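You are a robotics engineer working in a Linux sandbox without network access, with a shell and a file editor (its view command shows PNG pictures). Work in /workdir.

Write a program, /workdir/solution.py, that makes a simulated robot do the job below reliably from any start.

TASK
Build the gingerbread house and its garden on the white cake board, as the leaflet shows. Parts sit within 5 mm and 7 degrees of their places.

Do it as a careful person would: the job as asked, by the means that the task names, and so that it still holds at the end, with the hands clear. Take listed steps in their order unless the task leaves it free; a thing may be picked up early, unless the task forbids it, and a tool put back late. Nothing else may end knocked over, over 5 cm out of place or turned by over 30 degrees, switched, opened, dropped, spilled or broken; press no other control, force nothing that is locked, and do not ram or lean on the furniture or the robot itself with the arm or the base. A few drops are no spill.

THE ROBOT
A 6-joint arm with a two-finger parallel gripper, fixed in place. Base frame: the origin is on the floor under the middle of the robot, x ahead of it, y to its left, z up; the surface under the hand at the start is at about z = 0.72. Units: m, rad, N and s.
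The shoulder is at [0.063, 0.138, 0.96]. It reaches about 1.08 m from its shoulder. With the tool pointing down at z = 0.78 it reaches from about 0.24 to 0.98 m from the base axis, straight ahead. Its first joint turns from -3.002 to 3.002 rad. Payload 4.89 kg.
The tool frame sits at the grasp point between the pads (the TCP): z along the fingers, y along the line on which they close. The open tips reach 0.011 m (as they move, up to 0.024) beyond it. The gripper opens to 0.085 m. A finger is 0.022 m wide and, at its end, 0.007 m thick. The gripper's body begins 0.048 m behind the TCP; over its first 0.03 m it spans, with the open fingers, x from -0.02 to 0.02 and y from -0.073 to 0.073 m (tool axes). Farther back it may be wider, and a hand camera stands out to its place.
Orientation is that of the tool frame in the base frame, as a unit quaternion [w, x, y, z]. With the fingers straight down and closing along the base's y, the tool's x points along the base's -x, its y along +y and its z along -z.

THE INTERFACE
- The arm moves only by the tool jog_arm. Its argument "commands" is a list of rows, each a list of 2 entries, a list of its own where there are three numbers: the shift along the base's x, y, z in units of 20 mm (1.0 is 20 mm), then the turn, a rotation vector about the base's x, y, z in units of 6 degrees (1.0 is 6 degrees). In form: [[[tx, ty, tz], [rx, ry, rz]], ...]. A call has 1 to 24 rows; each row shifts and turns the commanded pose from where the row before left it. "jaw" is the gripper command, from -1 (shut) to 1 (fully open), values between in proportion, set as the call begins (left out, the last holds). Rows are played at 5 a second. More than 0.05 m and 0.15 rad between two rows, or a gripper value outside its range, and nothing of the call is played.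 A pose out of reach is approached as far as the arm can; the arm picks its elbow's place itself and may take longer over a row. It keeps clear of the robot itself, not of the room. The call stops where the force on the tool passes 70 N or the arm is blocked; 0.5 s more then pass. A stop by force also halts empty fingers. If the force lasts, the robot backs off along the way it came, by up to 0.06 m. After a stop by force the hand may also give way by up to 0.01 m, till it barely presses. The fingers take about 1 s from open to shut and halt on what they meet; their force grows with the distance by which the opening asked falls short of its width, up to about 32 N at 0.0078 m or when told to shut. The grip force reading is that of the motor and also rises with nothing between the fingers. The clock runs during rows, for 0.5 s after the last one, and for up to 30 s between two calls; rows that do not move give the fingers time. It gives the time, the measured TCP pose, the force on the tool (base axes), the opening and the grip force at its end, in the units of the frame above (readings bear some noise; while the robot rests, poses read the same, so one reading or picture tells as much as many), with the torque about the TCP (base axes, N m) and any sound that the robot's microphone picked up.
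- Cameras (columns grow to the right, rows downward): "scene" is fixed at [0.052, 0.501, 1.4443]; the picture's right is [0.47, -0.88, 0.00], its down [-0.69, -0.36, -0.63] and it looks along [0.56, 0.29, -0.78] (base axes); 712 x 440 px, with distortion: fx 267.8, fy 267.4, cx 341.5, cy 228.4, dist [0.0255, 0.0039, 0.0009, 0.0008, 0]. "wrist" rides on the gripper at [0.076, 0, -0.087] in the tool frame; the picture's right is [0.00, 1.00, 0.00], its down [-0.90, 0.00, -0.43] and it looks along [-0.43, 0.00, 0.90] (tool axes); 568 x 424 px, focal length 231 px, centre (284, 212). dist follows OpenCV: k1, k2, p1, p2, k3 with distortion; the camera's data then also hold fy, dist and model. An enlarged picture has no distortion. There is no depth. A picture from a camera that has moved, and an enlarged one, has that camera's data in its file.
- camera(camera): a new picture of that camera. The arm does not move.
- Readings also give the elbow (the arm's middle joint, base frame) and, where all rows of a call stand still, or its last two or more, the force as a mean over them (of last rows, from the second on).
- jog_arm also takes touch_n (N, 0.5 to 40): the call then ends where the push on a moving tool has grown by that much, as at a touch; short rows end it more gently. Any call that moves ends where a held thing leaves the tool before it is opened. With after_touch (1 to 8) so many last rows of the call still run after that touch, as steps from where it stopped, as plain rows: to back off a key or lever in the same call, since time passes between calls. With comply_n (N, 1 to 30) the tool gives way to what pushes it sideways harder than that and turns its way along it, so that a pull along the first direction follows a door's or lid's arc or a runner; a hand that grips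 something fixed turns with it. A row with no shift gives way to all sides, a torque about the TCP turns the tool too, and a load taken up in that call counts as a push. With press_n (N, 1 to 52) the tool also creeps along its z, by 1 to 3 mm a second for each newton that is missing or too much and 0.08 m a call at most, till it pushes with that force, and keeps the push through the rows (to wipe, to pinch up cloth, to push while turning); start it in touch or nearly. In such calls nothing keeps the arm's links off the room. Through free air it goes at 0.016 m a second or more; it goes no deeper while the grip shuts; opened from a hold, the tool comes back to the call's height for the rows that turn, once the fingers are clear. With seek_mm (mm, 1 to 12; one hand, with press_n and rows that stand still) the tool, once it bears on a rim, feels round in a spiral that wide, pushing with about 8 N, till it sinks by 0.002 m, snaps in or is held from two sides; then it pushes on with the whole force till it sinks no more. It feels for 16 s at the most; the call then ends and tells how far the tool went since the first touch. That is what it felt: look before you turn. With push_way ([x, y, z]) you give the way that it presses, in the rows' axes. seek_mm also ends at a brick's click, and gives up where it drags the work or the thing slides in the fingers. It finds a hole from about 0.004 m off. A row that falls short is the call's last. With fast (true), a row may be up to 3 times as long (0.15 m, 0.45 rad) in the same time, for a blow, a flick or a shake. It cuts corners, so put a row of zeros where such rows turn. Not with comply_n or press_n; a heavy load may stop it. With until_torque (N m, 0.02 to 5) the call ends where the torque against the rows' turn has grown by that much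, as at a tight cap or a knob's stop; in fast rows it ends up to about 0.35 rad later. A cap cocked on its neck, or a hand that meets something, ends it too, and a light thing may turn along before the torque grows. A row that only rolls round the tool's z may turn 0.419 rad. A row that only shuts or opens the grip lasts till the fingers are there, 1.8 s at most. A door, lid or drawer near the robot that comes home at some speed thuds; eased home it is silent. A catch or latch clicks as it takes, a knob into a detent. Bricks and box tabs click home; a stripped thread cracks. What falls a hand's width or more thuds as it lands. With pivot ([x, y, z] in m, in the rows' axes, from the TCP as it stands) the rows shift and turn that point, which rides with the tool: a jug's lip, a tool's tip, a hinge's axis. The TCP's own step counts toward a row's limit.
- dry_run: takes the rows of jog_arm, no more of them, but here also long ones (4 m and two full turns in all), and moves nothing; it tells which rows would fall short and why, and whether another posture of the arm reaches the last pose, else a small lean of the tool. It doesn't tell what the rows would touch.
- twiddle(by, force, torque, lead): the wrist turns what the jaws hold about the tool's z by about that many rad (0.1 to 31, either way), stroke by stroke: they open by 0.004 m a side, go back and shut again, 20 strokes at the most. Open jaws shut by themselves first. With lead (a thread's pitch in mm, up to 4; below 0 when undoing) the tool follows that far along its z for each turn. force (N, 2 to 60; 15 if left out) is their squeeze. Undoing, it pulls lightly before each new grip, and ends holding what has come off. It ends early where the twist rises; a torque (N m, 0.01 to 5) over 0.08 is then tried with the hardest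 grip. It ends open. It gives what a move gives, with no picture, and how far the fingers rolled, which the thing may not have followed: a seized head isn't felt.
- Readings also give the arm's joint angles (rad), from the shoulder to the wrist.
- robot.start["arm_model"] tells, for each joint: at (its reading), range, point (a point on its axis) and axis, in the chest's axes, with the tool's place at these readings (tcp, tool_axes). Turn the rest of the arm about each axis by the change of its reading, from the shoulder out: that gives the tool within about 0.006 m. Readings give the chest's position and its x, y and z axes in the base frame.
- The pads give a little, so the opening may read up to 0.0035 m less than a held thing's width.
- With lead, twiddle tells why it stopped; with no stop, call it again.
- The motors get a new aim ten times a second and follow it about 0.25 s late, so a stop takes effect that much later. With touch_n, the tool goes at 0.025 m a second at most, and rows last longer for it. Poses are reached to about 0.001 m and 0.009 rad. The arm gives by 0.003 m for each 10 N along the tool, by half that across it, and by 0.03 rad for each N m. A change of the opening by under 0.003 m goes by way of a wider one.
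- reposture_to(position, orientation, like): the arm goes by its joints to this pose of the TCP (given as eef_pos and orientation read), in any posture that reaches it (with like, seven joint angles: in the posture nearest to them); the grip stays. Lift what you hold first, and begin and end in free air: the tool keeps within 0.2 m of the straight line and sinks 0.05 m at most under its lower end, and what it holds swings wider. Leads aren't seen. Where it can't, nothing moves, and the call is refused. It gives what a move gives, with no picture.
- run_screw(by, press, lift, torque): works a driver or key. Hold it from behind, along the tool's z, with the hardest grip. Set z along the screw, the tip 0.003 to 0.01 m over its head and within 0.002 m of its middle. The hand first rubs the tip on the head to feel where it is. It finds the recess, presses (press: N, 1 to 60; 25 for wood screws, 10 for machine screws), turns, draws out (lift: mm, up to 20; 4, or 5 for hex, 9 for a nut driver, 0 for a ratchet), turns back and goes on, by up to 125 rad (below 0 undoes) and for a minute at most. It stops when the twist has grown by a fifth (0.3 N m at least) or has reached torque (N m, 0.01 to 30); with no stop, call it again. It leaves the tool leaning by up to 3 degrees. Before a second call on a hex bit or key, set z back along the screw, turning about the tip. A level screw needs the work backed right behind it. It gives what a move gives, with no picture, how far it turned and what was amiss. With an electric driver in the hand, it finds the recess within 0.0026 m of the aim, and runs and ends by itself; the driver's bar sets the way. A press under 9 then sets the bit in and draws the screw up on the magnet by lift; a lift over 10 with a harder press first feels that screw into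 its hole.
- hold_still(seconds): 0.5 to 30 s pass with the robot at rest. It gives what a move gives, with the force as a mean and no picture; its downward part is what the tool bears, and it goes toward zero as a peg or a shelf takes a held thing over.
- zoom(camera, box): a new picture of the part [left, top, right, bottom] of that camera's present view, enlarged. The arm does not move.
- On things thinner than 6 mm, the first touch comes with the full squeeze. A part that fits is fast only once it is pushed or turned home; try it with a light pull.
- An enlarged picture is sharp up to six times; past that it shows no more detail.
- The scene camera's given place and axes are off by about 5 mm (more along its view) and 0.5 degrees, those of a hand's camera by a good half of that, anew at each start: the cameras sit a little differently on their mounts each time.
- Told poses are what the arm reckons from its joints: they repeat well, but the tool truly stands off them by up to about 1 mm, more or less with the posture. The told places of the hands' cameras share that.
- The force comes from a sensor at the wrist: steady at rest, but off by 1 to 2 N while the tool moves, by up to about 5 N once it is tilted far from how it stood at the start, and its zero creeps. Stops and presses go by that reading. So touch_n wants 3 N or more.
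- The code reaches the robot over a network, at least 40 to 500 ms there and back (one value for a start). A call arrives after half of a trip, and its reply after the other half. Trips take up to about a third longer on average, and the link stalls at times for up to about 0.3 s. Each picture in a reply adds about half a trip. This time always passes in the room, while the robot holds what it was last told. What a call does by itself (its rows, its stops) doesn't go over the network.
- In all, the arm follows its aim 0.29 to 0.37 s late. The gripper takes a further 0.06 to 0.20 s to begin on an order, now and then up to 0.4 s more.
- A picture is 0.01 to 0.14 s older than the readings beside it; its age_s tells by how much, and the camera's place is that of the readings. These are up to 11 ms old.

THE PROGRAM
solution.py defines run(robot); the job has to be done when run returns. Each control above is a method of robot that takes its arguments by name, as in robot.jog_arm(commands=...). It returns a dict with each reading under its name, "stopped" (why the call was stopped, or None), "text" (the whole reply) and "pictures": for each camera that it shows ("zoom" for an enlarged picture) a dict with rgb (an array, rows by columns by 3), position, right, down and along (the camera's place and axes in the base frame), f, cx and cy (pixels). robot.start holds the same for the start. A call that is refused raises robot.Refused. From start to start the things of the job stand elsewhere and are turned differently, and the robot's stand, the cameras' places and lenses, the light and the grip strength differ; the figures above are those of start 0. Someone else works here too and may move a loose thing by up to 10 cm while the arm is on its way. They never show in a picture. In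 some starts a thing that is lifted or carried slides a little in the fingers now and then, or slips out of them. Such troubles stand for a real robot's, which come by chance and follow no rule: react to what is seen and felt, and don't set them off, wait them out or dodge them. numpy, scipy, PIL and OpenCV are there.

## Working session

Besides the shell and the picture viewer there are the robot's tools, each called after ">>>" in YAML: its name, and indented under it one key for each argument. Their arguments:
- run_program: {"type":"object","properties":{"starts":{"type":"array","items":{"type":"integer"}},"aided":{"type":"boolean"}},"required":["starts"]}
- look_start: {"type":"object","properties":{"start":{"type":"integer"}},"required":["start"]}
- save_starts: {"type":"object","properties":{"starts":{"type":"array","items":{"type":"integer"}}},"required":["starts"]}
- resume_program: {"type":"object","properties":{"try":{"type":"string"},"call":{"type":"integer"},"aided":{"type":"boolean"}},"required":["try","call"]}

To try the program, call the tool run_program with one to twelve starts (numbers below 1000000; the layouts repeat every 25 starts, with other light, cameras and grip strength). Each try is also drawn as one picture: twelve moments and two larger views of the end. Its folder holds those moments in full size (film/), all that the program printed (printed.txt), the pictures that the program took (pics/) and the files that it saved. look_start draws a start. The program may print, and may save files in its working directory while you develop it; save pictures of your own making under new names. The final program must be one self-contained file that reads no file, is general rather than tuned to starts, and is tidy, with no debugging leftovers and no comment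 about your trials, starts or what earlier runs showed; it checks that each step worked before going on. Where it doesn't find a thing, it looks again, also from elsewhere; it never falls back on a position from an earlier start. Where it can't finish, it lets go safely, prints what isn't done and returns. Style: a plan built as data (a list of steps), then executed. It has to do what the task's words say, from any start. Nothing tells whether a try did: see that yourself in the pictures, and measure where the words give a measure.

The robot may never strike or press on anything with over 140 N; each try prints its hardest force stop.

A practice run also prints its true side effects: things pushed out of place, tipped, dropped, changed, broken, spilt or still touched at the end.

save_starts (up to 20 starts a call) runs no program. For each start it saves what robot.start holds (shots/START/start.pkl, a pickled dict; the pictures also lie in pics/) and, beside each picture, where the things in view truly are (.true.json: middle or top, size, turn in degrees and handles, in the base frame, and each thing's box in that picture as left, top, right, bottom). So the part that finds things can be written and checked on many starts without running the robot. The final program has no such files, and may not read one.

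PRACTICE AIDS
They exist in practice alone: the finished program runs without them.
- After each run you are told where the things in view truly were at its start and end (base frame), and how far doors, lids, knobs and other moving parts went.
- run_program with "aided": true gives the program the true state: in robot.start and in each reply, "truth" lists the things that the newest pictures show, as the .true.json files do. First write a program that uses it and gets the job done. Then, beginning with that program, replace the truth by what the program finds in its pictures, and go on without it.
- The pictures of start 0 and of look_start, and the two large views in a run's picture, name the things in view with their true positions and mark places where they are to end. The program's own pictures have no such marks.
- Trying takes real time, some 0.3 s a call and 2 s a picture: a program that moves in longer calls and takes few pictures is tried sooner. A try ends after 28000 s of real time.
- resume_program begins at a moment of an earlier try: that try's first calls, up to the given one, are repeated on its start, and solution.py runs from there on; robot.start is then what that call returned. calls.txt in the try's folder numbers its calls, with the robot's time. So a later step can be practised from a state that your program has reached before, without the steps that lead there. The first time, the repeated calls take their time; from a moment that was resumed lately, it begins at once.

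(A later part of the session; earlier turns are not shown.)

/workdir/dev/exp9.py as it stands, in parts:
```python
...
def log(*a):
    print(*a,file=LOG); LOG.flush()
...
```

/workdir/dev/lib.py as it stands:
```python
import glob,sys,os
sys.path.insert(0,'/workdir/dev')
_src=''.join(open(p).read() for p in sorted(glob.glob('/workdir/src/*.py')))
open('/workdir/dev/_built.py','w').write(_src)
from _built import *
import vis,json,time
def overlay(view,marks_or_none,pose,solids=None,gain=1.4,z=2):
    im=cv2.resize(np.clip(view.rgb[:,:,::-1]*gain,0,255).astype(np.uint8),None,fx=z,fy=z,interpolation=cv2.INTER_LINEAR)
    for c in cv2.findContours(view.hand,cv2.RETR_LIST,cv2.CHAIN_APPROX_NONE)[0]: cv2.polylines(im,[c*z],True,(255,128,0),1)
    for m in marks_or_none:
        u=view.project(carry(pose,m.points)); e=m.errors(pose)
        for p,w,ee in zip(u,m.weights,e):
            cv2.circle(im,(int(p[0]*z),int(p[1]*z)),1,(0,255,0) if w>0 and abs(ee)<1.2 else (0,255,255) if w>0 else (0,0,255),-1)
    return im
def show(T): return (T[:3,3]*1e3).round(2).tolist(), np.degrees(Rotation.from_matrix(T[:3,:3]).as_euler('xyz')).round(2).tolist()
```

```bash
cd /workdir && cat src/i_job.py dev/spy.py dev/ev.py
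```

```text
# ---------------------------------------------------------------- the job

@dataclass(eq=False)
class Step:
    name: str
    shape: Shape
    place: np.ndarray       # the part's pose on the cake board
    socket: float = 0.0     # how far it sinks into a slot, hole or well


def seat(name, shape, x, y, socket, yaw=0):
    return Step(name, shape, shift(x * MM, y * MM, -socket * MM) @ turn(0, 0, yaw * DEG), socket * MM)


def roof(name, side):
    return Step(name, ROOF, shift(0, 35 * MM, RIDGE * MM) @ turn(0, side * PITCH, 0) @ shift(side * 37.5 * MM, 0, 0))


def tree_tip(name, x):
    return Step(name, TIP, shift(x * MM, -30 * MM, 0) @ turn(0, 0, np.pi / 2), SLOT_DEEP * MM)


PLAN = [
    seat("back gable", GABLE, 0, 78, SLOT_DEEP),
    seat("front gable", GABLE, 0, -8, SLOT_DEEP),
    seat("left wall", WALL, -47, 35, SLOT_DEEP, 90),
    seat("right wall", WALL, 47, 35, SLOT_DEEP, 90),
    roof("left roof", -1),
    roof("right roof", 1),
    Step("chimney", CHIMNEY, shift(0, 35 * MM, 85.6 * MM)),
    seat("left lollipop", LOLLIPOP, -112, 75, SLOT_DEEP),
    seat("right lollipop", LOLLIPOP, 112, 75, SLOT_DEEP),
    seat("left tree foot", FOOT, -106, -30, SLOT_DEEP),
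    seat("right tree foot", FOOT, 106, -30, SLOT_DEEP),
    tree_tip("left tree tip", -106),
    tree_tip("right tree tip", 106),
    seat("red gumdrop", GUMDROPS["red"], -22, -50, WELL_DEEP),
    seat("yellow gumdrop", GUMDROPS["yellow"], 22, -50, WELL_DEEP),
    seat("orange gumdrop", GUMDROPS["orange"], -22, -88, WELL_DEEP),
    seat("purple gumdrop", GUMDROPS["purple"], 22, -88, WELL_DEEP),
    seat("left fence", FENCE, -85, -92, SLOT_DEEP),
    seat("right fence", FENCE, 85, -92, SLOT_DEEP),
]


def nearest_spin(shape, goal, pose):
    """The goal, spun to the likeness of it that is nearest to a pose."""
    if shape.round:
        return frame(swing(pose[:3, 2], goal[:3, 2])[:3, :3] @ pose[:3, :3], goal[:3, 3])
    return min((goal @ spin for spin in spins(shape)), key=lambda spun: np.linalg.norm(offset(spun, pose)[3:]))


def error_of(thing, goal):
    """How far a part's middle is from where it would be at the goal, and by what angle it is turned."""
    goal = nearest_spin(thing.shape, goal, thing.pose)
    return (np.linalg.norm(carry(thing.pose, thing.shape.middle) - carry(goal, thing.shape.middle)),
            np.linalg.norm(offset(goal, thing.pose)[3:]))


@dataclass
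class Load:
    """What the hand holds."""
    shape: Shape
    pinch: Pinch
    pose: np.ndarray        # in the tool's frame
    source: np.ndarray      # where it was taken from

    @property
    def points(self):
        return carry(self.pose, self.shape.sketch)


class Builder(Surveyor):
    """Carries out the steps."""

    def __init__(self, robot):
        super().__init__(robot)
        self.load, self.done = None, {}

    def build(self, step):
        """Gets a part into the step's place; returns None, or why it could not."""
        why = "its part was not found"
        for _ in range(8):
            try:
                if self.attempt(step):
                    return None
                why = "its part did not come to sit right"
            except (Trouble, self.arm.robot.Refused) as trouble:
                why = str(trouble)
                with suppress(Trouble, self.arm.robot.Refused):
                    self.recover(step)
        return why

    def attempt(self, step):
        """Takes a part to the step's place, or to a stop on the way there; returns whether the step is done."""
        thing, views, transfer = self.choose(step)
        final = error_of(Thing(step.shape, transfer.goal), self.scene.board @ step.place)[0] < MM
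        self.take(thing, views, transfer)
        thing = self.put(transfer.goal, step if final else None)
        return final and self.check(step, thing)

    def choose(self, step):
        """A loose part for the step, fresh views of it and the way to take it."""
        scene = self.scene
        if not scene.loose(step.shape):
            self.hunt([], [step.shape])
        for thing in sorted(scene.loose(step.shape), key=lambda part: np.linalg.norm(part.middle - AXIS)):
            views = self.sight(thing)
            if not views:
                self.lose(thing)
                raise Trouble("its part was not where it had been")
            transfer = next_transfer(scene, thing.squared(), scene.board @ step.place)
            if transfer:
                return thing, views, transfer
        raise Trouble("no part for it can be reached")

    def lose(self, thing):
        """Forgets where a part was and searches for it, first nearby."""
        self.scene.parts.remove(thing)
        self.hunt(self.search_round(thing.middle, 0.11 + thing.shape.radius / 2), [thing.shape])

    def take(self, thing, views, transfer):
        arm, scene, pinch = self.arm, self.scene, transfer.pinch
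        back = shift(0, 0, -stand_off(thing.shape, transfer))
        arm.grip(pinch.open)
        self.travel(thing.pose @ transfer.hold @ back)
        view = arm.picture(np.vstack([thing.corners, disc(thing.middle, 0.025)]))
        found, merit = refit(scene, thing, [view], slack_of((1.5, 1.5, 0.4), (1, 1, 2)), (3, 1.5, 0.6))
        if merit < 0.25 and found.share < 0.5:
            raise Trouble("its part was not under the hand")
        thing.pose = nearest_spin(thing.shape, found.pose, thing.pose)
        grasp = thing.pose @ transfer.hold
        arm.follow([grasp @ back])
        if arm.go(grasp, 4 * MM, touch_n=5):
            if np.linalg.norm(step_between(arm.pose, grasp)[:3]) > 2.5 * MM:
                arm.go(grasp @ back, 0.01)
                raise Trouble("the fingers met something")
            arm.follow([moved(arm.aim, 0.7 * MM * UP)])
        arm.grip(pinch.shut)
        if arm.opening < pinch.width - 1.6 * MM and arm.squeeze < 1.5 or arm.opening > pinch.width + 3 * MM:
            arm.grip(pinch.open)
            arm.go(grasp @ back, 0.01)
            raise Trouble("the fingers did not get hold of it")
        scene.parts.remove(thing)
        self.load = Load(thing.shape, pinch, inverse(transfer.hold), thing.pose)
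        if arm.go(moved(arm.aim, (Obstacles(scene).lift_to_clear(thing.shape, thing.pose) + 0.012) * UP), 5 * MM):
            raise Trouble(arm.stopped)

    def sight_load(self, goal, radius, loosely):
        """A picture of the load and what is under it; mends the load's pose in the hand and returns the view."""
        arm, load = self.arm, self.load
        held = Thing(load.shape, arm.pose @ load.pose)
        view = arm.picture(np.vstack([held.corners, disc(carry(goal, load.shape.middle * (1, 1, 0)), radius)]), 1.05)
        held.pose = arm.pose @ load.pose
        about = frame(arm.pose[:3, :3], carry(held.pose, load.pinch.spots.mean(0)))
        play = load.pinch.play
        slack = slack_of((2, 0.6, 2), (play, 4, play)) if loosely else slack_of((0.7, 0.4, 0.7), (play / 2, 1, play / 2))
        found = fit_shape(load.shape, held.pose, [view], slack, (6, 4, 2, 1, 0.4) if loosely else (2, 1, 0.4),
                          {view: view.hand}, about=about)
        if found.good(0.35, 8):
            load.pose = inverse(arm.pose) @ found.pose
        return view

    def track_board(self, view, loosely):
        """Mends the cake board's pose from a view; returns whether it shows where it was."""
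        scene = self.scene
        hidden = scene.hidden(view)
        if self.load:
            hidden |= cv2.dilate(view.silhouette(self.load.shape.solids, view.tool @ self.load.pose), np.ones((7, 7), np.uint8))
        slack = slack_of((2, 2, 0.6), (0.1, 0.1, 0.5)) if loosely else slack_of((0.8, 0.8, 0.3), (0.1, 0.1, 0.15))
        found = fit_board(scene.board, [view], slack, (3, 1.5, 0.6) if loosely else (1.5, 0.6), {view: hidden})
        if found.good(0.4, 8):
            scene.move_board(found.pose)
        return found.good(0.4, 0) or found.count < 30 * found.share

    def put(self, goal, step=None):
        """Sets the load down at a goal, which rides on the cake board if it is a step's; returns the thing."""
        arm, scene, load = self.arm, self.scene, self.load
        on_board, socket = inverse(scene.board) @ goal, step.socket if step else 0.0
        lift = Obstacles(scene).lift_to_clear(load.shape, goal)

        def over(height):
            """The aim that brings the load so high over its goal."""
            now = arm.pose @ load.pose
            wanted = nearest_spin(load.shape, scene.board @ on_board if step else goal, now)
            return moved(wanted, height * UP) @ inverse(now) @ arm.aim

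        self.travel(moved(goal, (lift + 0.018) * UP) @ inverse(load.pose), load.points)
        for tries in range(4):
            view = self.sight_load(goal, 0.09, True)
            if step and not self.track_board(view, True):
                raise Trouble("the cake board was not where it had been")
            arm.follow([over(lift + 0.015)])
            if not arm.go(over(lift + 4 * MM), 2.5 * MM, touch_n=4) and socket:
                self.track_board(self.sight_load(goal, 0.04, False), False)
                arm.follow([over(lift + 3 * MM)])
            arm.go(over(-4 * MM), 1.5 * MM, touch_n=3)
            left = over(0)[2, 3] - arm.aim[2, 3]
            if socket and -left > 2 * MM:
                arm.follow([arm.aim] * 3, press_n=4, seek_mm=2 + tries, push_way=[0, 0, -1])
                left = over(0)[2, 3] - arm.aim[2, 3]
            self.mind_load()
            if -left < max(3 * MM, socket / 2):
                return self.release()
            arm.go(moved(arm.aim, (lift + 0.018 + left) * UP), 5 * MM)
        raise Trouble("it would not go into its place")

    def mind_load(self):
        if self.arm.opening < self.load.pinch.width - 1.6 * MM and self.arm.squeeze < 1.5:
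            raise Trouble("it slipped out of the fingers")

    def release(self):
        """Opens the fingers and draws them back; returns the thing that was held."""
        arm, load = self.arm, self.load
        thing = Thing(load.shape, arm.pose @ load.pose)
        self.scene.parts.append(thing)
        self.load = None
        arm.grip(load.pinch.open)
        arm.go(arm.aim @ shift(0, 0, -stand_off(load.shape, Transfer(load.pinch, inverse(load.pose), thing.pose, 0))), 8 * MM)
        return thing

    def check(self, step, thing):
        """Looks whether a part sits in the step's place, and notes it."""
        scene = self.scene
        thing.pose, thing.placed = nearest_spin(step.shape, scene.board @ step.place, thing.pose), True
        views = self.sight(thing, slack_of(2, 3), 0.42)
        if views:
            seen = thing.pose
            self.track_board(views[0], True)
            thing.pose = seen
            distance, angle = error_of(thing, scene.board @ step.place)
            if distance < 4 * MM and angle < 6 * DEG:
                self.done[step] = thing
                return True
        thing.placed = False
        self.done.pop(step, None)
        if not views:
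            self.lose(thing)
        return False

    def recover(self, step):
        """After trouble: gets the hand empty and free."""
        arm, load = self.arm, self.load
        if load is None:
            return
        try:
            arm.grip(load.pinch.shut)
            self.mind_load()
        except Trouble:
            self.load = None
            thing = Thing(load.shape, arm.pose @ load.pose)
            self.scene.parts.append(thing)
            arm.go(moved(arm.aim, 0.03 * UP))
            self.lose(thing)
            return
        self.put(load.source)


def run(robot):
    builder = Builder(robot)
    try:
        builder.survey()
    except Trouble as trouble:
        print(f"Nothing is built: {trouble}.")
        return
    faults = {step: builder.build(step) for step in PLAN}
    for step, why in faults.items():
        if why:
            print(f"Not done: {step.name} ({why}).")
    if not any(faults.values()):
        print("The house and its garden are built.")


# ================================================================ SPY (development only)
import pickle, time, traceback
LOG=open('log.txt','w'); EVENTS=[]; STATE=dict(pic=0,calls=0,b=None)
def log(*a):
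    print(*a,file=LOG); LOG.flush()
def r3(v,k=1e3,n=1): return (np.asarray(v)*k).round(n).tolist()
def shw(T): return r3(T[:3,3]), np.degrees(Rotation.from_matrix(T[:3,:3]).as_euler('xyz')).round(1).tolist()
def dif(a,b,at=(0,0,0)):
    return r3(carry(b,at)-carry(a,at),1e3,2), np.degrees(step_between(a,b)[3:]).round(1).tolist()
def wrap(owner,name):
    def deco(f):
        old=getattr(owner,name) if isinstance(owner,type) else owner[name]
        def new(*a,**k): return f(old,*a,**k)
        if isinstance(owner,type): setattr(owner,name,new)
        else: owner[name]=new
        return new
    return deco
def snapshot(b):
    sc=b.scene; ld=getattr(b,'load',None)
    return dict(things=[(t.shape.name,t.pose.copy(),t.placed) for t in list(sc.furniture.values())+sc.parts],wall=sc.wall,top=sc.top,
                seat=b.arm.lens.seat,mount=b.arm.lens.mount,white=b.arm.lens.white,calls=STATE['calls'],pic=STATE['pic'],aim=b.arm.aim,
                load=ld and (ld.shape.name,PINCHES[ld.shape].index(ld.pinch),ld.pose,ld.source))
def event(kind,**k):
    EVENTS.append(dict(kind=kind,**snapshot(STATE['b']),**k))
def dump(): pickle.dump(EVENTS,open('events.pkl','wb'))
@wrap(Surveyor,'__init__')
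def _(old,self,robot):
    STATE['b']=self; old(self,robot)
@wrap(Arm,'note')
def _(old,self,reply):
    old(self,reply)
    if reply is not self.robot.start: STATE['calls']+=1
    for l in reply['text'].split('\n'):
        if 'heard' in l: log('      !!',l)
@wrap(Arm,'follow')
def _(old,self,poses,**o):
    r=old(self,poses,**o)
    if r or o: log('      c%d t%.0f follow'%(STATE['calls'],self.reply['clock']),len(poses),{k:(round((v+1)*42.5,1) if k=='jaw' else v) for k,v in o.items()},'z %.1f'%(self.pose[2,3]*1e3),'F',self.force.round(1).tolist(),'open %.1f sq %.1f'%(self.opening*1e3,self.squeeze),(r or '')[:90])
    return r
@wrap(Arm,'picture')
def _(old,self,*a,**k):
    v=old(self,*a,**k); STATE['pic']+=1; STATE['calls']+=1; v.index=STATE['pic']; v.call=STATE['calls']; v.opening=self.opening
    return v
def vinfo(views): return [(v.call,v.opening) for v in views]
@wrap(Surveyor,'survey')
def _(old,self):
    t=time.process_time()
    try: old(self)
    finally:
        sc=self.scene; log('SURVEY done c%d t%.0f cpu %.0f'%(STATE['calls'],self.arm.reply['clock'],time.process_time()-t),'seat',r3(offset(np.eye(4),self.arm.lens.seat)),'white',self.arm.lens.white.round(2),'missing',[s.name for s in KIT if sc.missing(s)],'wall',sc.wall is not None and shw(sc.wall))
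        for t in list(sc.furniture.values())+sc.parts: log('    ',t.shape.name,r3(t.middle),shw(t.pose)[1])
        event('survey'); dump()
@wrap(Surveyor,'search_round')
def _(old,self,point,radius):
    n=len(self.scene.parts); r=old(self,point,radius)
    log('   search_round c%d'%STATE['calls'],r3(point,1e3,0),round(radius,2),'found',[(p.shape.name,r3(p.middle,1e3,0)) for p in self.scene.parts[n:]],'leads',len(r)); return r
@wrap(Surveyor,'sight')
def _(old,self,thing,*a,**k):
    STATE['verbose']=True
    try: return old(self,thing,*a,**k)
    finally: STATE['verbose']=False
@wrap(globals(),'refit')
def _(old,scene,thing,views,slack,reaches,hidden=None):
    f,m=old(scene,thing,views,slack,reaches,hidden)
    if hidden is None:
        log('   refit c%d'%views[0].call,thing.shape.name,'merit %.2f share %.2f n %d'%(m,f.share,f.count),'moved',*dif(thing.pose,f.pose,thing.shape.body))
        event('refit',name=thing.shape.name,views=vinfo(views),prior=thing.pose,fitted=f.pose,slack=slack,reaches=reaches)
    return f,m
@wrap(globals(),'next_transfer')
def _(old,scene,thing,goal,stops=2):
    t=time.process_time(); tr=old(scene,thing,goal,stops)
    if stops==2:
        if tr:
            a,b=thing.pose@tr.hold,tr.goal@tr.hold
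            log('   plan cpu %.1f'%(time.process_time()-t),'from',r3(thing.middle,1e3,0),'up %.2f'%thing.pose[2,2],'lean %.0f>%.0f cost %.2f'%(angle_between(a[:3,2],-UP)/DEG,angle_between(b[:3,2],-UP)/DEG,tr.cost),'hold',*shw(tr.hold),'PARK' if np.linalg.norm(tr.goal[:3,3]-goal[:3,3])>MM else '')
        else: log('   plan NONE cpu %.1f'%(time.process_time()-t)); event('noplan',name=thing.shape.name,prior=thing.pose,goal=goal)
    return tr
@wrap(globals(),'fit_shape')
def _(old,*a,**k):
    f=old(*a,**k); STATE['fit']=f; return f
@wrap(globals(),'fit_board')
def _(old,*a,**k):
    f=old(*a,**k); STATE['fitb']=f; return f
@wrap(Builder,'sight_load')
def _(old,self,*a,**k):
    ld=self.load; before=ld.pose; v=old(self,*a,**k); f=STATE['fit']; T=self.arm.pose
    log('   load c%d share %.2f n %d'%(v.call,f.share,f.count),'grip pt',r3(carry(ld.pose,ld.pinch.spots.mean(0))-carry(before,ld.pinch.spots.mean(0)),1e3,2),'turn(tool)',np.degrees(step_between(before,ld.pose)[3:]).round(1).tolist(),'foot(world)',dif(T@before,T@ld.pose)[0])
    event('load',name=ld.shape.name,views=vinfo([v]),prior=T@before,fitted=T@ld.pose)
    return v
@wrap(Builder,'track_board')
def _(old,self,view,*a,**k):
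    before=self.scene.board; r=old(self,view,*a,**k); f=STATE['fitb']
    log('   board c%d share %.2f n %d'%(view.call,f.share,f.count),*dif(before,self.scene.board),r)
    event('board',views=vinfo([view]),prior=before,fitted=self.scene.board)
    return r
@wrap(Builder,'release')
def _(old,self,*a,**k):
    st=STATE.get('step'); now=self.arm.pose@self.load.pose
    if st: log('   release: on board',*shw(inverse(self.scene.board)@now),'off',*dif(nearest_spin(st.shape,self.scene.board@st.place,now),now))
    return old(self,*a,**k)
@wrap(Builder,'check')
def _(old,self,step,thing,*a,**k):
    r=old(self,step,thing,*a,**k); d,an=error_of(thing,self.scene.board@step.place)
    log('   CHECK',step.name,r,'%.1f mm %.1f deg'%(d*1e3,an/DEG),*shw(inverse(self.scene.board)@thing.pose)); return r
@wrap(Builder,'attempt')
def _(old,self,step,*a,**k):
    STATE['step']=step
    log('STEP',step.name,'c%d t%.0f'%(STATE['calls'],self.arm.reply['clock'])); event('attempt',step=step.name); dump()
    try: return old(self,step,*a,**k)
    except (Trouble,self.arm.robot.Refused) as e:
        log('   TROUBLE',type(e).__name__,e); raise
@wrap(globals(),'run')
def _(old,robot):
    t=time.time()
    try: old(robot)
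    except Exception:
        log(traceback.format_exc()); print(traceback.format_exc()[-400:])
    finally:
        log('END c%d t%.0f real %.0f'%(STATE['calls'],STATE['b'].arm.reply['clock'],time.time()-t)); event('end'); dump()
"""ev.py RUN call [call...] : overlays of the fits at those calls"""
from lib import *
import pickle,sys,glob
from PIL import Image
NAMES={s.name:s for s in list(KIT)+[BOARD,RACK,MAT,LEAFLET]}
def rundir(r): return r if os.path.isdir(r) else sorted(glob.glob(f'/workdir/runs/{r}' if '_' in r else f'/workdir/runs/*_start{r}'))[-1]
def events(r): return pickle.load(open(rundir(r)+'/events.pkl','rb'))
def scene_of(e):
    sc=Scene(); sc.top=e['top']; sc.wall=e['wall']; sc.clutter=0
    for n,p,placed in e['things']:
        sh=NAMES[n]
        if sh in KIT: sc.parts.append(Thing(sh,p,placed))
        else: sc.furniture[sh]=Thing(sh,p)
    return sc
def lens_of(e):
    l=Lens(); l.seat,l.mount,l.white=e['seat'],e['mount'],e['white']; return l
@lru_cache(None)
def picfiles(d):
    calls=[int(l.split()[0]) for l in open(d+'/calls.txt') if l.split()[-1] in ('zoom','camera')]
    files=sorted((f for f in glob.glob(d+'/pics/*.png') if not os.path.basename(f).startswith('000_')),key=lambda f:int(os.path.basename(f).split('_')[0]))
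    if len(calls)!=len(files): print('pictures',len(files),'calls',len(calls))
    return dict(zip(calls,files))
def view_of(r,call,lens,opening=0.085):
    p=picfiles(rundir(r))[call]; d=json.load(open(p[:-4]+'.json'))
    d['rgb']=np.array(Image.open(p).convert('RGB')); v=View(d,lens,opening); v.call=call; return v
def nearest(E,call): 
    return min(E,key=lambda e:abs(e['calls']-call))
def outline(im,v,shape,pose,col,z=1):
    eye=carry(inverse(pose),v.pose[:3,3])
    for s in shape.solids:
        a,b=s.rim(eye)
        for p,q in zip(v.project(carry(pose,a)),v.project(carry(pose,b))):
            cv2.line(im,tuple(np.clip(p*z*8,-3e4,3e4).astype(int)),tuple(np.clip(q*z*8,-3e4,3e4).astype(int)),col,1,cv2.LINE_AA,3)
def bright(v): return float(np.clip(150/np.percentile(v.rgb.mean(2),75),1,3))
def picture(r,call,E=None,z=1):
    E=E or events(r); es=[e for e in E if any(c==call for c,_ in e.get('views',[]))]
    e=es[0] if es else nearest(E,call); op=dict(e.get('views',[])).get(call,0.085)
    v=view_of(r,call,lens_of(e),op); sc=scene_of(e); marks=[]; pose=np.eye(4)
    if es and 'name' in e:
        sh=NAMES[e['name']]; pose=e['fitted']; th=next((t for t in sc.parts if np.allclose(t.pose,e['prior'])),None)
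        marks=outline_marks(v,sh.solids,pose,2.5,sc.hidden(v,th) if th else v.hand,floor_under(sc,th) if th else -np.inf)
    im=overlay(v,marks,pose,gain=bright(v),z=z)
    if es and 'name' in e and len(sum([list(m.weights) for m in marks],[]))<25: outline(im,v,sh,pose,(255,0,255),z)
    cv2.putText(im,str(call),(4,16),0,0.55,(0,0,0),3); cv2.putText(im,str(call),(4,16),0,0.55,(255,255,255),1)
    return im
if __name__=='__main__':
    r=sys.argv[1]; E=events(r); ims=[picture(r,int(c),E) for c in sys.argv[2:]]
    vis.mosaic(ims,'/workdir/pics/m.png',2 if len(ims) in (2,4) else 3,True,scale=1 if len(ims)<=4 else 0.8)
```

```bash
cd /workdir && cat dev/exp9.py dev/exp_common.py; for d in runs/018_*; do echo $d; sort -k4,4n $d/log.txt | cut -c1-70 | head -60; done 2>/dev/null | head -330
```

```text
LOG=open('log.txt','w')
def log(*a):
    print(*a,file=LOG); LOG.flush()
import time
def run(robot):
    t0=time.time(); arm=Arm(robot); rng=np.random.default_rng(int(robot.start['pictures']['wrist']['rgb'].sum()))
    def hop(pose,z):
        a=moved(arm.aim,(0,0,max(0,z-arm.aim[2,3]))); b=moved(pose,(0,0,max(0,z-pose[2,3])))
        arm.follow(line(arm.aim,a)+sweep(a,b)+line(b,pose))
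    P=((TIP,.7302,.3062),(TIP,.6718,.364),(FOOT,.387,.6622),(FOOT,.3336,.6088),(GABLE,.288,.762),(GABLE,.235,.7084),(WALL,.1728,.6648),(WALL,.2574,.5796),(FENCE,.208,.5365),(FENCE,.1303,.6146))
    owed=0
    for sh,x,y in P:
        pin=PINCHES[sh][0]; g=shift(x,y,.7285)@turn(0,0,-45*DEG)@shift(0,0,pin.spots[:,2].min()-0.0026+0.0244)@POINT_DOWN
        hop(moved(g,(0,0,.06)),0.92); arm.grip(14*MM); arm.go(g,0.01); owed+=20
        for rep in range(min(owed,40)):
            owed-=1
            pre=rng.uniform(10,24) if rng.random()<0.7 else rng.uniform(8.2,9.5); mm=rng.uniform(3.9,5.3); side=rng.normal()*0.4; yaw=rng.normal()*0.5
            arm.follow([g@shift(0,side*MM,0)@turn(0,0,yaw*DEG)],jaw=jaw_for(pre*MM)); before=arm.opening; c=arm.reply['clock']; early='heard' in arm.reply['text']
            arm.grip(mm*MM); X='heard' in arm.reply['text']
            log(sh.name.replace(' ','_'),'%.2f %.2f %.2f %.2f %.1f %d %d %.2f'%(pre,before*1e3,mm,arm.opening*1e3,arm.squeeze,X,early,arm.reply['clock']-c))
            if X: break
        arm.grip(0.02)
    hop(moved(g,(0,0,.1)),0.92); arm.grip(0); log('#max',arm.squeeze,'real',time.time()-t0,'sim',arm.reply['clock'])


import json, pickle
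LOG=open('log.txt','w')
def log(*a):
    print(*a,file=LOG); LOG.flush()
def at(x,y,z,yaw): return shift(x,y,z)@turn(0,0,yaw*DEG)
def r3(v,k=1e3,n=2): return (np.asarray(v)*k).round(n).tolist()
def shw(T): return r3(T[:3,3]), np.degrees(Rotation.from_matrix(T[:3,:3]).as_euler('xyz')).round(2).tolist()
def start0(robot):
    arm=Arm(robot); arm.lens.seat=nudged(np.eye(4),np.array([-2.74,1.34,-2.04,1.58,2.87,1.59])/1e3); arm.lens.white=np.array([-0.22,0.2])
    return arm
def hop(arm,pose,z=1.0):
    a=moved(arm.aim,(0,0,max(0,z-arm.aim[2,3]))); b=moved(pose,(0,0,max(0,z-pose[2,3])))
    s=arm.follow(line(arm.aim,a)+sweep(a,b)+line(b,pose))
    if s: log('hop stopped',s)
def exact(view): return view.told@inverse(CAMERA)
def heard(arm):
    return [l for l in arm.reply['text'].split('\n') if 'heard' in l]
def jaw(arm,mm,rows=1):
    arm.follow([arm.aim]*rows,jaw=mm/42.5-1)
    log('   ask',mm,'open',round(arm.opening*1e3,1),'F',arm.reply['finger_force'],arm.force.round(1),heard(arm))
    return heard(arm)
B0=shift(.4812,.47611,.73791)@turn(0,0,-42.54*DEG)
runs/018_start100
fence 14.96 14.90 3.94 5.90 38.0 1 0 1.40
tree_foot 20.43 20.10 3.99 5.90 38.0 1 0 1.50
tree_foot 15.93 15.80 4.03 7.90 16.5 1 0 2.00
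tree_tip 10.78 10.90 4.04 9.20 38.9 1 0 1.30
wall 14.93 14.90 4.05 5.90 37.2 1 0 1.20
fence 20.95 20.80 4.07 5.90 37.6 1 0 2.10
gable 14.68 14.90 4.07 5.90 36.7 1 0 1.50
fence 13.70 13.90 4.16 5.90 7.0 0 0 1.30
fence 8.97 8.90 4.16 5.90 7.4 0 0 1.60
tree_tip 19.79 20.10 4.17 5.90 7.7 0 0 1.40
tree_foot 23.68 24.10 4.22 5.90 6.3 0 0 1.50
wall 15.68 15.80 4.23 5.90 7.0 0 0 1.50
gable 21.36 21.50 4.26 5.90 8.5 0 0 1.50
tree_foot 18.55 18.80 4.27 5.90 7.2 0 0 1.30
wall 23.06 22.80 4.28 5.90 6.9 0 0 1.40
tree_foot 20.26 20.10 4.33 5.90 7.5 0 0 1.50
tree_foot 23.52 24.10 4.35 5.90 7.2 0 0 1.50
fence 19.84 20.10 4.38 5.90 6.6 0 0 1.50
fence 18.87 18.80 4.40 5.90 7.0 0 0 1.40
fence 10.01 9.90 4.43 5.90 7.1 0 0 1.20
fence 14.17 13.90 4.45 5.90 7.5 0 0 1.20
tree_foot 9.29 9.90 4.45 5.90 7.5 0 0 1.20
tree_tip 11.21 10.90 4.46 5.90 7.4 0 0 1.30
gable 22.20 22.10 4.51 5.90 8.0 0 0 1.40
wall 19.62 19.10 4.52 5.90 37.6 1 0 1.60
fence 20.67 20.80 4.54 5.90 7.4 0 0 1.50
fence 22.71 22.80 4.55 5.90 7.5 0 0 1.50
tree_foot 9.05 9.90 4.55 5.90 7.8 0 0 1.30
fence 13.93 13.90 4.56 5.90 7.2 0 0 1.20
tree_foot 15.45 15.80 4.56 5.90 7.4 0 0 1.20
fence 13.49 13.90 4.62 5.90 7.4 0 0 1.20
gable 8.39 7.90 4.62 5.90 7.1 0 0 1.70
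fence 9.31 9.90 4.67 5.90 6.8 0 0 1.30
tree_foot 19.41 19.10 4.69 5.90 6.4 0 0 1.50
fence 16.06 15.80 4.70 5.90 7.2 0 0 1.30
gable 21.85 22.10 4.72 5.90 7.0 0 0 1.50
fence 17.88 18.20 4.73 5.90 6.9 0 0 1.90
fence 8.50 7.90 4.73 5.90 6.4 0 0 1.60
tree_foot 17.70 18.20 4.74 5.90 7.5 0 0 1.50
wall 16.91 16.80 4.81 5.90 6.7 0 0 1.20
fence 8.77 7.90 4.85 5.90 7.3 0 0 1.70
tree_foot 19.45 20.10 4.85 5.90 7.6 0 0 1.50
tree_tip 9.12 8.30 4.88 5.90 5.0 0 0 1.70
tree_foot 18.88 18.80 4.94 5.90 7.4 0 0 1.50
fence 20.55 20.80 4.97 5.90 7.3 0 0 1.50
fence 21.48 21.50 5.02 5.90 1.7 0 0 1.50
wall 8.49 7.90 5.02 5.90 7.0 0 0 1.70
tree_tip 22.19 22.40 5.10 5.90 4.3 0 0 1.40
wall 8.72 7.90 5.11 5.90 5.8 0 0 1.70
tree_tip 21.40 22.10 5.12 12.50 39.1 1 0 2.50
wall 10.32 9.90 5.12 5.90 6.4 0 0 1.70
wall 16.54 16.80 5.16 5.90 1.2 0 0 1.30
gable 8.47 7.90 5.18 5.90 36.0 1 0 1.70
fence 9.01 9.90 5.20 5.90 0.0 0 0 1.70
tree_foot 8.72 7.90 5.20 5.90 0.2 0 0 1.70
tree_foot 11.54 11.20 5.21 5.90 3.0 0 0 1.50
fence 19.23 18.80 5.24 5.90 0.1 0 0 1.50
fence 18.37 18.20 5.28 5.90 0.2 0 0 1.50
#max 31.4 real 273.97188568115234 sim 264.1
runs/018_start150
fence 9.06 8.40 3.92 5.90 37.5 1 0 2.20
fence 18.48 18.90 4.04 5.90 37.6 1 0 2.40
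gable 15.91 16.10 4.04 5.90 37.4 1 0 1.90
wall 14.57 14.70 4.05 5.90 37.3 1 0 1.70
wall 8.38 8.00 4.06 5.90 11.1 0 0 2.10
tree_tip 18.73 18.50 4.08 9.10 25.4 1 0 2.60
wall 8.94 10.10 4.12 5.90 37.2 1 0 1.60
tree_foot 8.35 8.00 4.18 11.90 38.1 1 0 2.00
tree_foot 9.35 10.10 4.19 5.90 38.1 1 0 1.50
wall 16.01 16.10 4.22 5.90 7.4 0 0 1.80
gable 11.38 11.20 4.24 5.90 37.4 1 0 1.80
tree_tip 23.72 24.10 4.52 5.90 6.2 0 0 1.70
tree_foot 23.84 24.10 4.77 5.90 7.6 0 0 1.80
fence 14.64 14.00 4.94 5.90 7.1 0 0 1.70
tree_foot 11.28 11.20 4.95 5.90 6.5 0 0 1.50
tree_tip 11.28 10.90 5.01 6.60 37.9 1 0 1.60
tree_foot 8.36 8.40 5.04 5.90 2.7 0 0 2.20
fence 16.36 16.10 5.13 5.90 5.8 0 0 1.50
fence 13.12 12.90 5.16 5.90 0.1 0 0 1.50
tree_foot 19.88 19.90 5.20 5.90 0.6 0 0 1.70
#max 31.9 real 155.18950748443604 sim 171.2
runs/018_start175
wall 13.52 14.00 3.91 6.10 5.8 0 0 1.60
tree_foot 9.26 10.10 3.92 6.10 6.0 0 0 1.40
wall 14.94 14.80 3.93 6.10 5.8 0 0 1.60
tree_foot 8.54 7.90 3.94 6.10 6.0 0 0 1.80
tree_tip 14.06 14.00 3.94 6.10 6.3 0 0 1.40
tree_tip 12.91 13.00 3.95 6.10 6.5 0 0 1.70
wall 13.20 13.00 3.95 6.10 5.9 0 0 1.30
gable 8.27 9.40 3.98 6.10 4.5 0 0 1.60
tree_tip 11.22 11.50 4.00 6.10 8.9 0 0 1.40
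fence 11.68 11.50 4.06 6.10 31.6 1 0 1.30
tree_tip 11.48 11.90 4.09 6.10 6.6 0 0 1.30
wall 22.39 22.00 4.09 6.10 6.2 0 0 1.60
wall 23.52 24.10 4.09 6.10 6.7 0 0 1.60
wall 8.24 7.90 4.09 6.10 5.5 0 0 1.80
wall 12.38 11.90 4.11 6.10 6.1 0 0 1.30
tree_tip 23.43 24.10 4.13 6.10 6.5 0 0 1.60
tree_tip 13.40 13.00 4.16 6.10 6.3 0 0 1.40
tree_foot 23.06 22.70 4.19 6.10 5.9 0 0 1.50
tree_foot 9.30 10.10 4.19 6.10 6.4 0 0 1.60
wall 8.36 7.90 4.21 6.10 5.3 0 0 1.80
tree_tip 22.60 22.70 4.23 6.10 6.5 0 0 1.60
wall 22.84 22.70 4.23 6.10 6.3 0 0 1.60
tree_foot 10.73 10.80 4.24 6.10 6.2 0 0 1.90
gable 8.75 7.90 4.32 6.10 5.6 0 0 1.80
gable 23.15 22.70 4.36 6.10 6.5 0 0 1.50
tree_foot 12.58 13.00 4.42 6.10 6.2 0 0 1.40
wall 15.41 15.10 4.44 6.10 5.2 0 0 1.30
tree_foot 8.53 7.90 4.48 6.10 6.1 0 0 1.90
tree_tip 18.90 18.70 4.50 6.10 6.6 0 0 1.30
tree_tip 8.87 7.90 4.50 6.10 5.9 0 0 1.80
gable 12.85 13.00 4.53 6.10 5.8 0 0 1.50
gable 8.22 7.90 4.57 6.10 5.0 0 0 1.80
tree_tip 16.16 15.80 4.57 6.10 6.5 0 0 1.40
wall 23.53 24.10 4.58 6.10 6.6 0 0 1.50
wall 18.90 18.70 4.61 6.10 6.3 0 0 1.50
wall 8.44 7.90 4.61 6.10 5.7 0 0 1.80
tree_foot 20.95 20.90 4.62 6.10 6.4 0 0 1.40
tree_tip 14.89 14.80 4.66 6.10 6.7 0 0 1.40
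wall 9.39 10.10 4.68 6.10 6.2 0 0 1.40
tree_tip 20.01 20.20 4.69 6.10 6.0 0 0 1.60
tree_tip 20.85 20.90 4.70 6.10 6.4 0 0 1.40
tree_foot 19.08 18.70 4.77 6.10 6.5 0 0 1.30
wall 21.68 22.00 4.78 6.10 6.1 0 0 1.60
tree_tip 16.23 15.80 4.80 6.10 6.7 0 0 1.60
tree_tip 23.51 24.10 4.81 6.10 6.7 0 0 1.70
tree_tip 8.96 7.90 4.82 6.10 5.0 0 0 1.80
wall 12.75 13.00 4.86 6.10 5.9 0 0 1.50
gable 20.91 20.90 4.87 6.10 6.2 0 0 1.50
tree_tip 18.97 18.70 4.90 8.30 8.5 1 0 2.30
gable 22.28 22.00 4.93 6.10 2.9 1 0 1.90
wall 22.49 22.70 4.93 6.10 3.1 1 0 2.20
wall 8.44 7.90 4.93 6.10 1.8 0 0 1.90
wall 9.02 10.10 4.93 6.10 2.9 0 0 1.50
tree_foot 22.61 22.70 4.94 7.90 10.7 1 0 2.60
wall 8.85 7.90 4.96 6.10 6.1 0 0 1.70
wall 16.41 15.80 4.97 6.10 3.1 1 0 2.10
tree_foot 20.29 20.20 4.99 6.10 31.6 1 0 2.20
fence 22.94 23.00 5.00 6.10 3.7 0 0 1.60
wall 10.30 10.10 5.02 6.10 1.9 0 0 1.80
tree_tip 14.77 14.80 5.03 8.60 11.2 1 0 2.40
runs/018_start200
fence 23.79 24.00 3.92 6.00 35.0 1 0 1.60
tree_tip 11.53 12.00 3.98 6.70 35.3 1 0 1.60
gable 13.26 12.70 3.99 6.00 34.3 1 0 1.20
tree_tip 18.53 18.70 4.05 8.80 22.7 1 0 2.20
wall 20.30 20.00 4.14 6.00 34.4 1 0 2.10
tree_foot 9.35 10.00 4.20 6.00 35.2 1 0 1.20
tree_tip 8.32 8.80 4.29 6.00 8.4 0 0 1.60
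fence 19.81 20.00 4.33 6.00 6.8 0 0 1.30
fence 22.68 22.50 4.37 6.00 34.7 1 0 1.40
tree_tip 9.49 10.00 4.41 6.00 6.7 0 0 1.30
gable 9.06 8.00 4.46 6.00 31.8 1 0 1.70
gable 9.17 10.00 4.56 6.00 6.8 0 0 1.10
tree_tip 10.36 10.00 4.60 6.00 7.0 0 0 1.10
tree_tip 23.26 23.50 4.63 6.00 8.1 0 0 1.40
fence 19.83 20.00 4.69 6.00 6.9 0 0 1.40
fence 20.41 20.00 4.93 6.00 5.8 0 0 1.40
tree_foot 8.57 8.00 4.96 8.50 35.7 1 0 1.70
wall 9.01 8.00 4.96 6.00 34.7 1 0 1.70
fence 9.29 10.00 5.10 6.00 5.8 0 0 1.60
gable 22.94 22.70 5.23 6.00 0.1 0 0 1.40
tree_foot 8.66 7.50 5.23 6.00 1.5 0 0 1.80
fence 13.28 12.70 5.28 6.00 0.0 0 0 1.30
#max 29.2 real 139.64112663269043 sim 151.6
runs/018_start225
tree_tip 15.39 14.90 3.90 5.90 5.2 0 0 1.50
tree_tip 9.14 9.90 3.91 5.90 5.5 0 0 1.20
fence 18.52 18.80 3.93 5.90 4.7 0 0 1.20
wall 8.45 7.90 3.98 5.90 4.4 0 0 1.60
gable 15.56 15.80 4.01 5.90 4.8 0 0 1.40
tree_tip 12.50 12.90 4.01 5.90 5.4 0 0 1.40
wall 20.30 20.10 4.04 5.90 5.4 0 0 1.40
wall 18.99 18.80 4.05 5.90 5.3 0 0 1.60
fence 22.90 22.80 4.09 5.90 4.1 0 0 1.40
wall 21.71 22.10 4.09 5.90 4.9 0 0 1.20
gable 12.68 12.90 4.11 5.90 4.8 0 0 1.20
fence 19.26 18.80 4.14 5.90 5.0 0 0 1.80
tree_tip 9.15 9.90 4.14 5.90 4.8 0 0 1.20
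wall 8.85 7.90 4.14 5.90 4.8 0 0 1.60
gable 14.21 13.90 4.17 5.90 4.5 0 0 1.20
tree_foot 15.18 14.90 4.20 5.90 4.8 0 0 1.20
tree_foot 18.89 18.80 4.20 5.90 5.3 0 0 1.40
wall 8.31 7.90 4.21 5.90 4.7 0 0 1.60
gable 16.72 16.80 4.23 5.90 4.7 0 0 1.20
gable 8.56 7.90 4.30 5.90 6.7 0 0 1.60
tree_tip 23.07 22.80 4.30 5.90 5.2 0 0 1.40
fence 14.52 14.90 4.31 5.90 4.8 0 0 1.50
tree_foot 14.85 14.90 4.33 5.90 4.7 0 0 1.40
wall 8.66 7.90 4.36 5.90 4.5 0 0 1.60
tree_foot 17.19 16.80 4.37 5.90 5.0 0 0 1.40
fence 19.83 20.10 4.39 5.90 5.1 0 0 1.40
gable 11.01 10.90 4.41 5.90 5.1 0 0 1.20
gable 22.13 22.10 4.43 5.90 4.6 0 0 1.40
fence 23.25 22.80 4.45 5.90 5.0 0 0 1.60
tree_foot 9.31 9.90 4.45 5.90 5.0 0 0 1.20
tree_foot 8.78 7.90 4.46 5.90 4.6 0 0 1.60
tree_tip 9.13 9.90 4.46 5.90 5.7 0 0 1.20
fence 8.23 7.90 4.47 5.90 4.5 0 0 1.60
tree_tip 13.22 12.90 4.48 5.90 5.8 0 0 1.40
tree_tip 9.49 9.90 4.48 5.90 2.5 0 0 1.80
fence 16.23 15.80 4.49 5.90 4.0 0 0 1.40
wall 8.45 7.90 4.51 5.90 4.8 0 0 1.70
gable 19.73 20.10 4.55 5.90 5.0 0 0 1.40
tree_tip 20.09 20.50 4.56 5.90 2.9 0 0 1.40
tree_tip 9.37 9.90 4.57 5.90 2.7 0 0 1.50
wall 19.11 19.10 4.57 6.30 3.8 0 0 1.40
gable 22.23 22.40 4.59 5.90 24.2 1 0 1.60
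gable 8.29 7.90 4.61 5.90 4.3 0 0 1.60
fence 8.64 7.90 4.64 5.90 4.7 0 0 1.70
fence 12.83 12.90 4.65 5.90 4.5 0 0 1.40
fence 8.64 7.90 4.65 5.90 4.8 0 0 1.60
gable 18.34 18.20 4.65 5.90 5.1 0 0 1.20
gable 20.81 20.80 4.67 5.90 4.6 0 0 1.40
tree_tip 18.38 18.20 4.68 5.90 4.2 0 0 1.40
tree_tip 18.69 18.80 4.68 5.90 5.0 0 0 1.40
wall 8.28 7.90 4.68 5.90 2.2 0 0 1.70
tree_tip 19.60 20.10 4.69 5.90 5.2 0 0 1.40
gable 9.48 9.90 4.72 5.90 2.6 0 0 5.80
tree_tip 15.80 15.80 4.72 5.90 4.5 0 0 1.40
wall 13.06 12.90 4.76 5.90 4.9 0 0 1.40
gable 10.26 9.90 4.77 5.90 4.9 0 0 1.20
tree_foot 15.69 15.80 4.78 5.90 5.0 0 0 1.20
tree_foot 8.89 7.90 4.78 5.90 4.4 0 0 1.70
fence 8.96 7.90 4.83 5.90 5.2 0 0 1.60
fence 8.66 7.90 4.85 5.90 4.9 0 0 1.70
runs/018_start50
gable 19.94 19.90 3.90 5.90 6.2 0 0 1.30
fence 23.80 24.20 3.92 5.90 6.6 0 0 1.70
tree_foot 8.73 8.20 3.92 5.90 6.6 0 0 1.70
fence 8.85 8.20 3.94 5.90 6.1 0 0 1.70
wall 12.69 12.90 3.97 5.90 6.4 0 0 1.20
wall 16.67 16.80 3.97 5.90 6.1 0 0 1.30
tree_foot 14.73 14.80 3.98 5.90 5.9 0 0 1.50
tree_foot 21.65 21.80 3.98 5.90 6.3 0 0 1.50
wall 10.18 10.10 3.98 5.90 5.8 0 0 1.30
tree_tip 8.59 8.20 4.00 5.90 5.5 0 0 1.80
gable 11.74 12.10 4.01 5.90 5.8 0 0 1.50
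wall 20.27 19.90 4.01 5.90 6.9 0 0 1.40
tree_foot 8.40 8.20 4.02 5.90 4.7 0 0 1.80
wall 18.25 17.90 4.02 5.90 6.2 0 0 1.30
fence 13.74 14.00 4.03 5.90 6.3 0 0 1.40
gable 16.09 16.00 4.03 5.90 6.1 0 0 1.30
tree_tip 20.48 20.70 4.04 5.90 6.5 0 0 1.40
fence 8.61 8.20 4.06 5.90 4.7 0 0 1.80
wall 8.49 8.20 4.06 5.90 4.9 0 0 1.70
tree_foot 20.41 19.90 4.07 5.90 6.4 0 0 1.30
gable 23.87 24.20 4.09 5.90 6.6 0 0 1.50
tree_foot 8.46 8.20 4.11 5.90 6.3 0 0 1.80
wall 22.94 22.60 4.11 5.90 6.3 0 0 1.40
wall 14.99 14.80 4.13 5.90 5.8 0 0 1.50
tree_foot 18.36 17.90 4.14 5.90 5.9 0 0 1.60
tree_foot 17.99 17.90 4.15 5.90 6.5 0 0 1.50
tree_foot 8.23 8.20 4.16 5.90 5.7 0 0 1.80
wall 11.01 10.90 4.16 5.90 6.3 0 0 1.30
tree_foot 9.34 10.10 4.17 5.90 6.8 0 0 1.40
fence 22.56 22.60 4.22 5.90 5.9 0 0 1.50
gable 8.61 8.20 4.23 5.90 5.5 0 0 1.80
tree_foot 19.59 19.90 4.23 5.90 6.5 0 0 1.60
tree_foot 8.40 8.20 4.23 5.90 5.7 0 0 1.80
tree_foot 15.12 14.80 4.25 5.90 6.4 0 0 1.40
wall 22.08 21.80 4.28 5.90 6.3 0 0 1.50
tree_foot 9.08 10.10 4.29 5.90 6.7 0 0 1.30
gable 9.49 10.10 4.30 5.90 6.4 0 0 1.20
tree_tip 22.30 21.80 4.31 5.90 6.0 0 0 1.50
wall 17.76 17.90 4.31 5.90 6.4 0 0 1.40
fence 15.37 14.80 4.33 5.90 6.0 0 0 1.50
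tree_tip 9.08 10.10 4.34 5.90 6.2 0 0 1.30
tree_foot 20.18 19.90 4.35 5.90 6.7 0 0 1.40
fence 19.98 19.90 4.36 5.90 6.4 0 0 1.50
wall 17.15 16.80 4.36 5.90 6.3 0 0 1.40
tree_foot 18.10 17.90 4.38 5.90 6.0 0 0 1.40
wall 22.78 22.60 4.38 5.90 6.0 0 0 1.50
fence 15.11 14.80 4.39 5.90 5.8 0 0 1.50
tree_foot 16.08 16.00 4.41 5.90 6.4 0 0 1.40
wall 8.32 8.20 4.41 5.90 5.4 0 0 1.80
tree_foot 13.11 12.90 4.42 5.90 6.4 0 0 1.30
tree_tip 8.44 9.00 4.42 5.90 7.9 0 0 1.70
tree_foot 20.69 20.70 4.44 5.90 6.3 0 0 1.30
wall 8.48 8.20 4.45 5.90 5.5 0 0 1.50
gable 8.49 8.20 4.49 5.90 4.5 0 0 1.80
wall 14.32 14.00 4.51 5.90 6.2 0 0 1.20
wall 14.07 14.00 4.52 5.90 5.9 0 0 1.30
wall 16.47 16.80 4.52 5.90 6.6 0 0 1.60
wall 20.04 19.90 4.52 5.90 5.9 0 0 1.40
wall 8.64 8.20 4.54 5.90 5.0 0 0 1.70
tree_foot 15.99 16.00 4.55 5.90 6.0 0 0 1.30
```

```bash
cd /workdir && for s in 225 50 175; do echo start $s; grep -v '^#' runs/018_start$s/log.txt | awk '$4>4.68{printf "%s/%s:%s%s  ", $4,int($2),$6,($7==1?"X":"")} END{print ""}' | tr -s ' ' '\n' | sort | tr '\n' ' '; echo; done; python3 - <<'E'
import numpy as np,glob
for d in sorted(glob.glob('/workdir/runs/018_*')):
    r=np.array([[float(x) for x in l.split()[1:]] for l in open(d+'/log.txt') if l[0]!='#'])
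    m=r[:,0]>10
    print(d[-8:],'read-ask (pre>10) %.2f'%np.mean(r[m,1]-r[m,0]),'pre 9.1-10 %.2f'%np.mean((r[:,1]-r[:,0])[(r[:,0]>9.2)&~m]),'pre<8.9 %.2f'%np.mean((r[:,1]-r[:,0])[r[:,0]<8.9]))
E
```

```text
start 225
4.69/19:5.2 4.72/15:4.5 4.72/9:2.6 4.76/13:4.9 4.77/10:4.9 4.78/15:5.0 4.78/8:4.4 4.83/8:5.2 4.85/8:4.9 4.89/20:5.5 4.90/23:5.1 4.90/8:3.3 4.93/16:1.9X 4.98/15:24.6X 5.01/9:4.3X 5.04/9:2.9 5.05/18:26.2X 5.05/9:2.3 5.09/20:24.8X 5.12/15:15.7X 5.13/8:3.0 5.14/12:0.0 5.14/13:0.2 5.16/10:0.1 5.19/17:0.8 5.20/11:2.4 5.21/8:0.0 5.22/16:1.4 5.22/9:4.0 5.23/8:25.0X 5.25/8:24.1X 5.26/12:1.0 5.27/12:0.7 5.27/23:0.0 5.28/11:0.0 5.30/19:4.5 
start 50
4.72/8:3.9 4.74/22:6.4 4.75/18:6.0 4.76/20:5.3 4.76/9:5.5 4.77/8:5.2 4.79/8:5.6 4.80/8:32.3X 4.81/16:5.9 4.81/21:6.6 4.82/10:5.8 4.82/8:2.8 4.84/8:5.2 4.86/8:6.6 4.87/21:6.7 4.88/11:6.1 4.89/10:3.2 4.89/18:31.2X 4.89/18:8.4X 4.91/8:3.4 4.92/12:2.9 4.94/17:6.1 4.97/13:0.1 4.97/14:10.1X 4.97/18:30.8X 4.98/8:0.9 4.99/16:0.1 5.00/8:6.5 5.00/9:3.0 5.01/13:9.9X 5.01/14:31.9X 5.02/14:3.2 5.02/8:31.1X 5.03/8:5.3 5.04/8:0.5 5.04/9:4.4 5.06/19:0.2 5.06/9:0.7 5.07/12:5.2 5.09/19:29.2X 5.11/17:0.2 5.11/18:0.1 5.12/8:2.5 5.16/14:0.4 5.16/20:0.2 5.18/11:0.1 5.18/8:0.4 5.18/8:2.9 5.20/8:5.6 5.21/13:2.5 5.21/18:0.4 5.22/12:1.9 5.22/17:0.5 5.23/23:0.3 5.23/8:0.0 5.25/18:0.3 5.26/10:4.6 5.26/23:0.2 5.27/16:0.4 5.27/9:2.7 5.28/20:31.0X 5.29/20:0.0 5.29/21:0.2 5.30/9:0.0 
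start 175
4.69/20:6.0 4.70/20:6.4 4.77/19:6.5 4.78/21:6.1 4.80/16:6.7 4.81/23:6.7 4.82/8:5.0 4.86/12:5.9 4.87/20:6.2 4.90/18:8.5X 4.93/22:2.9X 4.93/22:3.1X 4.93/8:1.8 4.93/9:2.9 4.94/22:10.7X 4.96/8:6.1 4.97/16:3.1X 4.99/20:31.6X 5.00/22:3.7 5.02/10:1.9 5.03/14:11.2X 5.04/18:29.9X 5.07/19:0.0 5.08/12:5.6 5.08/8:3.0 5.09/8:0.0 5.09/8:2.9 5.10/17:0.0 5.13/21:0.5 5.18/10:32.0X 5.18/17:0.3 5.19/22:2.9 
start100 read-ask (pre>10) 0.05 pre 9.1-10 0.60 pre<8.9 -0.68
start150 read-ask (pre>10) -0.04 pre 9.1-10 0.75 pre<8.9 -0.23
start175 read-ask (pre>10) -0.01 pre 9.1-10 0.78 pre<8.9 -0.47
start200 read-ask (pre>10) -0.09 pre 9.1-10 0.62 pre<8.9 -0.42
start225 read-ask (pre>10) -0.02 pre 9.1-10 0.51 pre<8.9 -0.63
_start50 read-ask (pre>10) -0.05 pre 9.1-10 0.70 pre<8.9 -0.28
```

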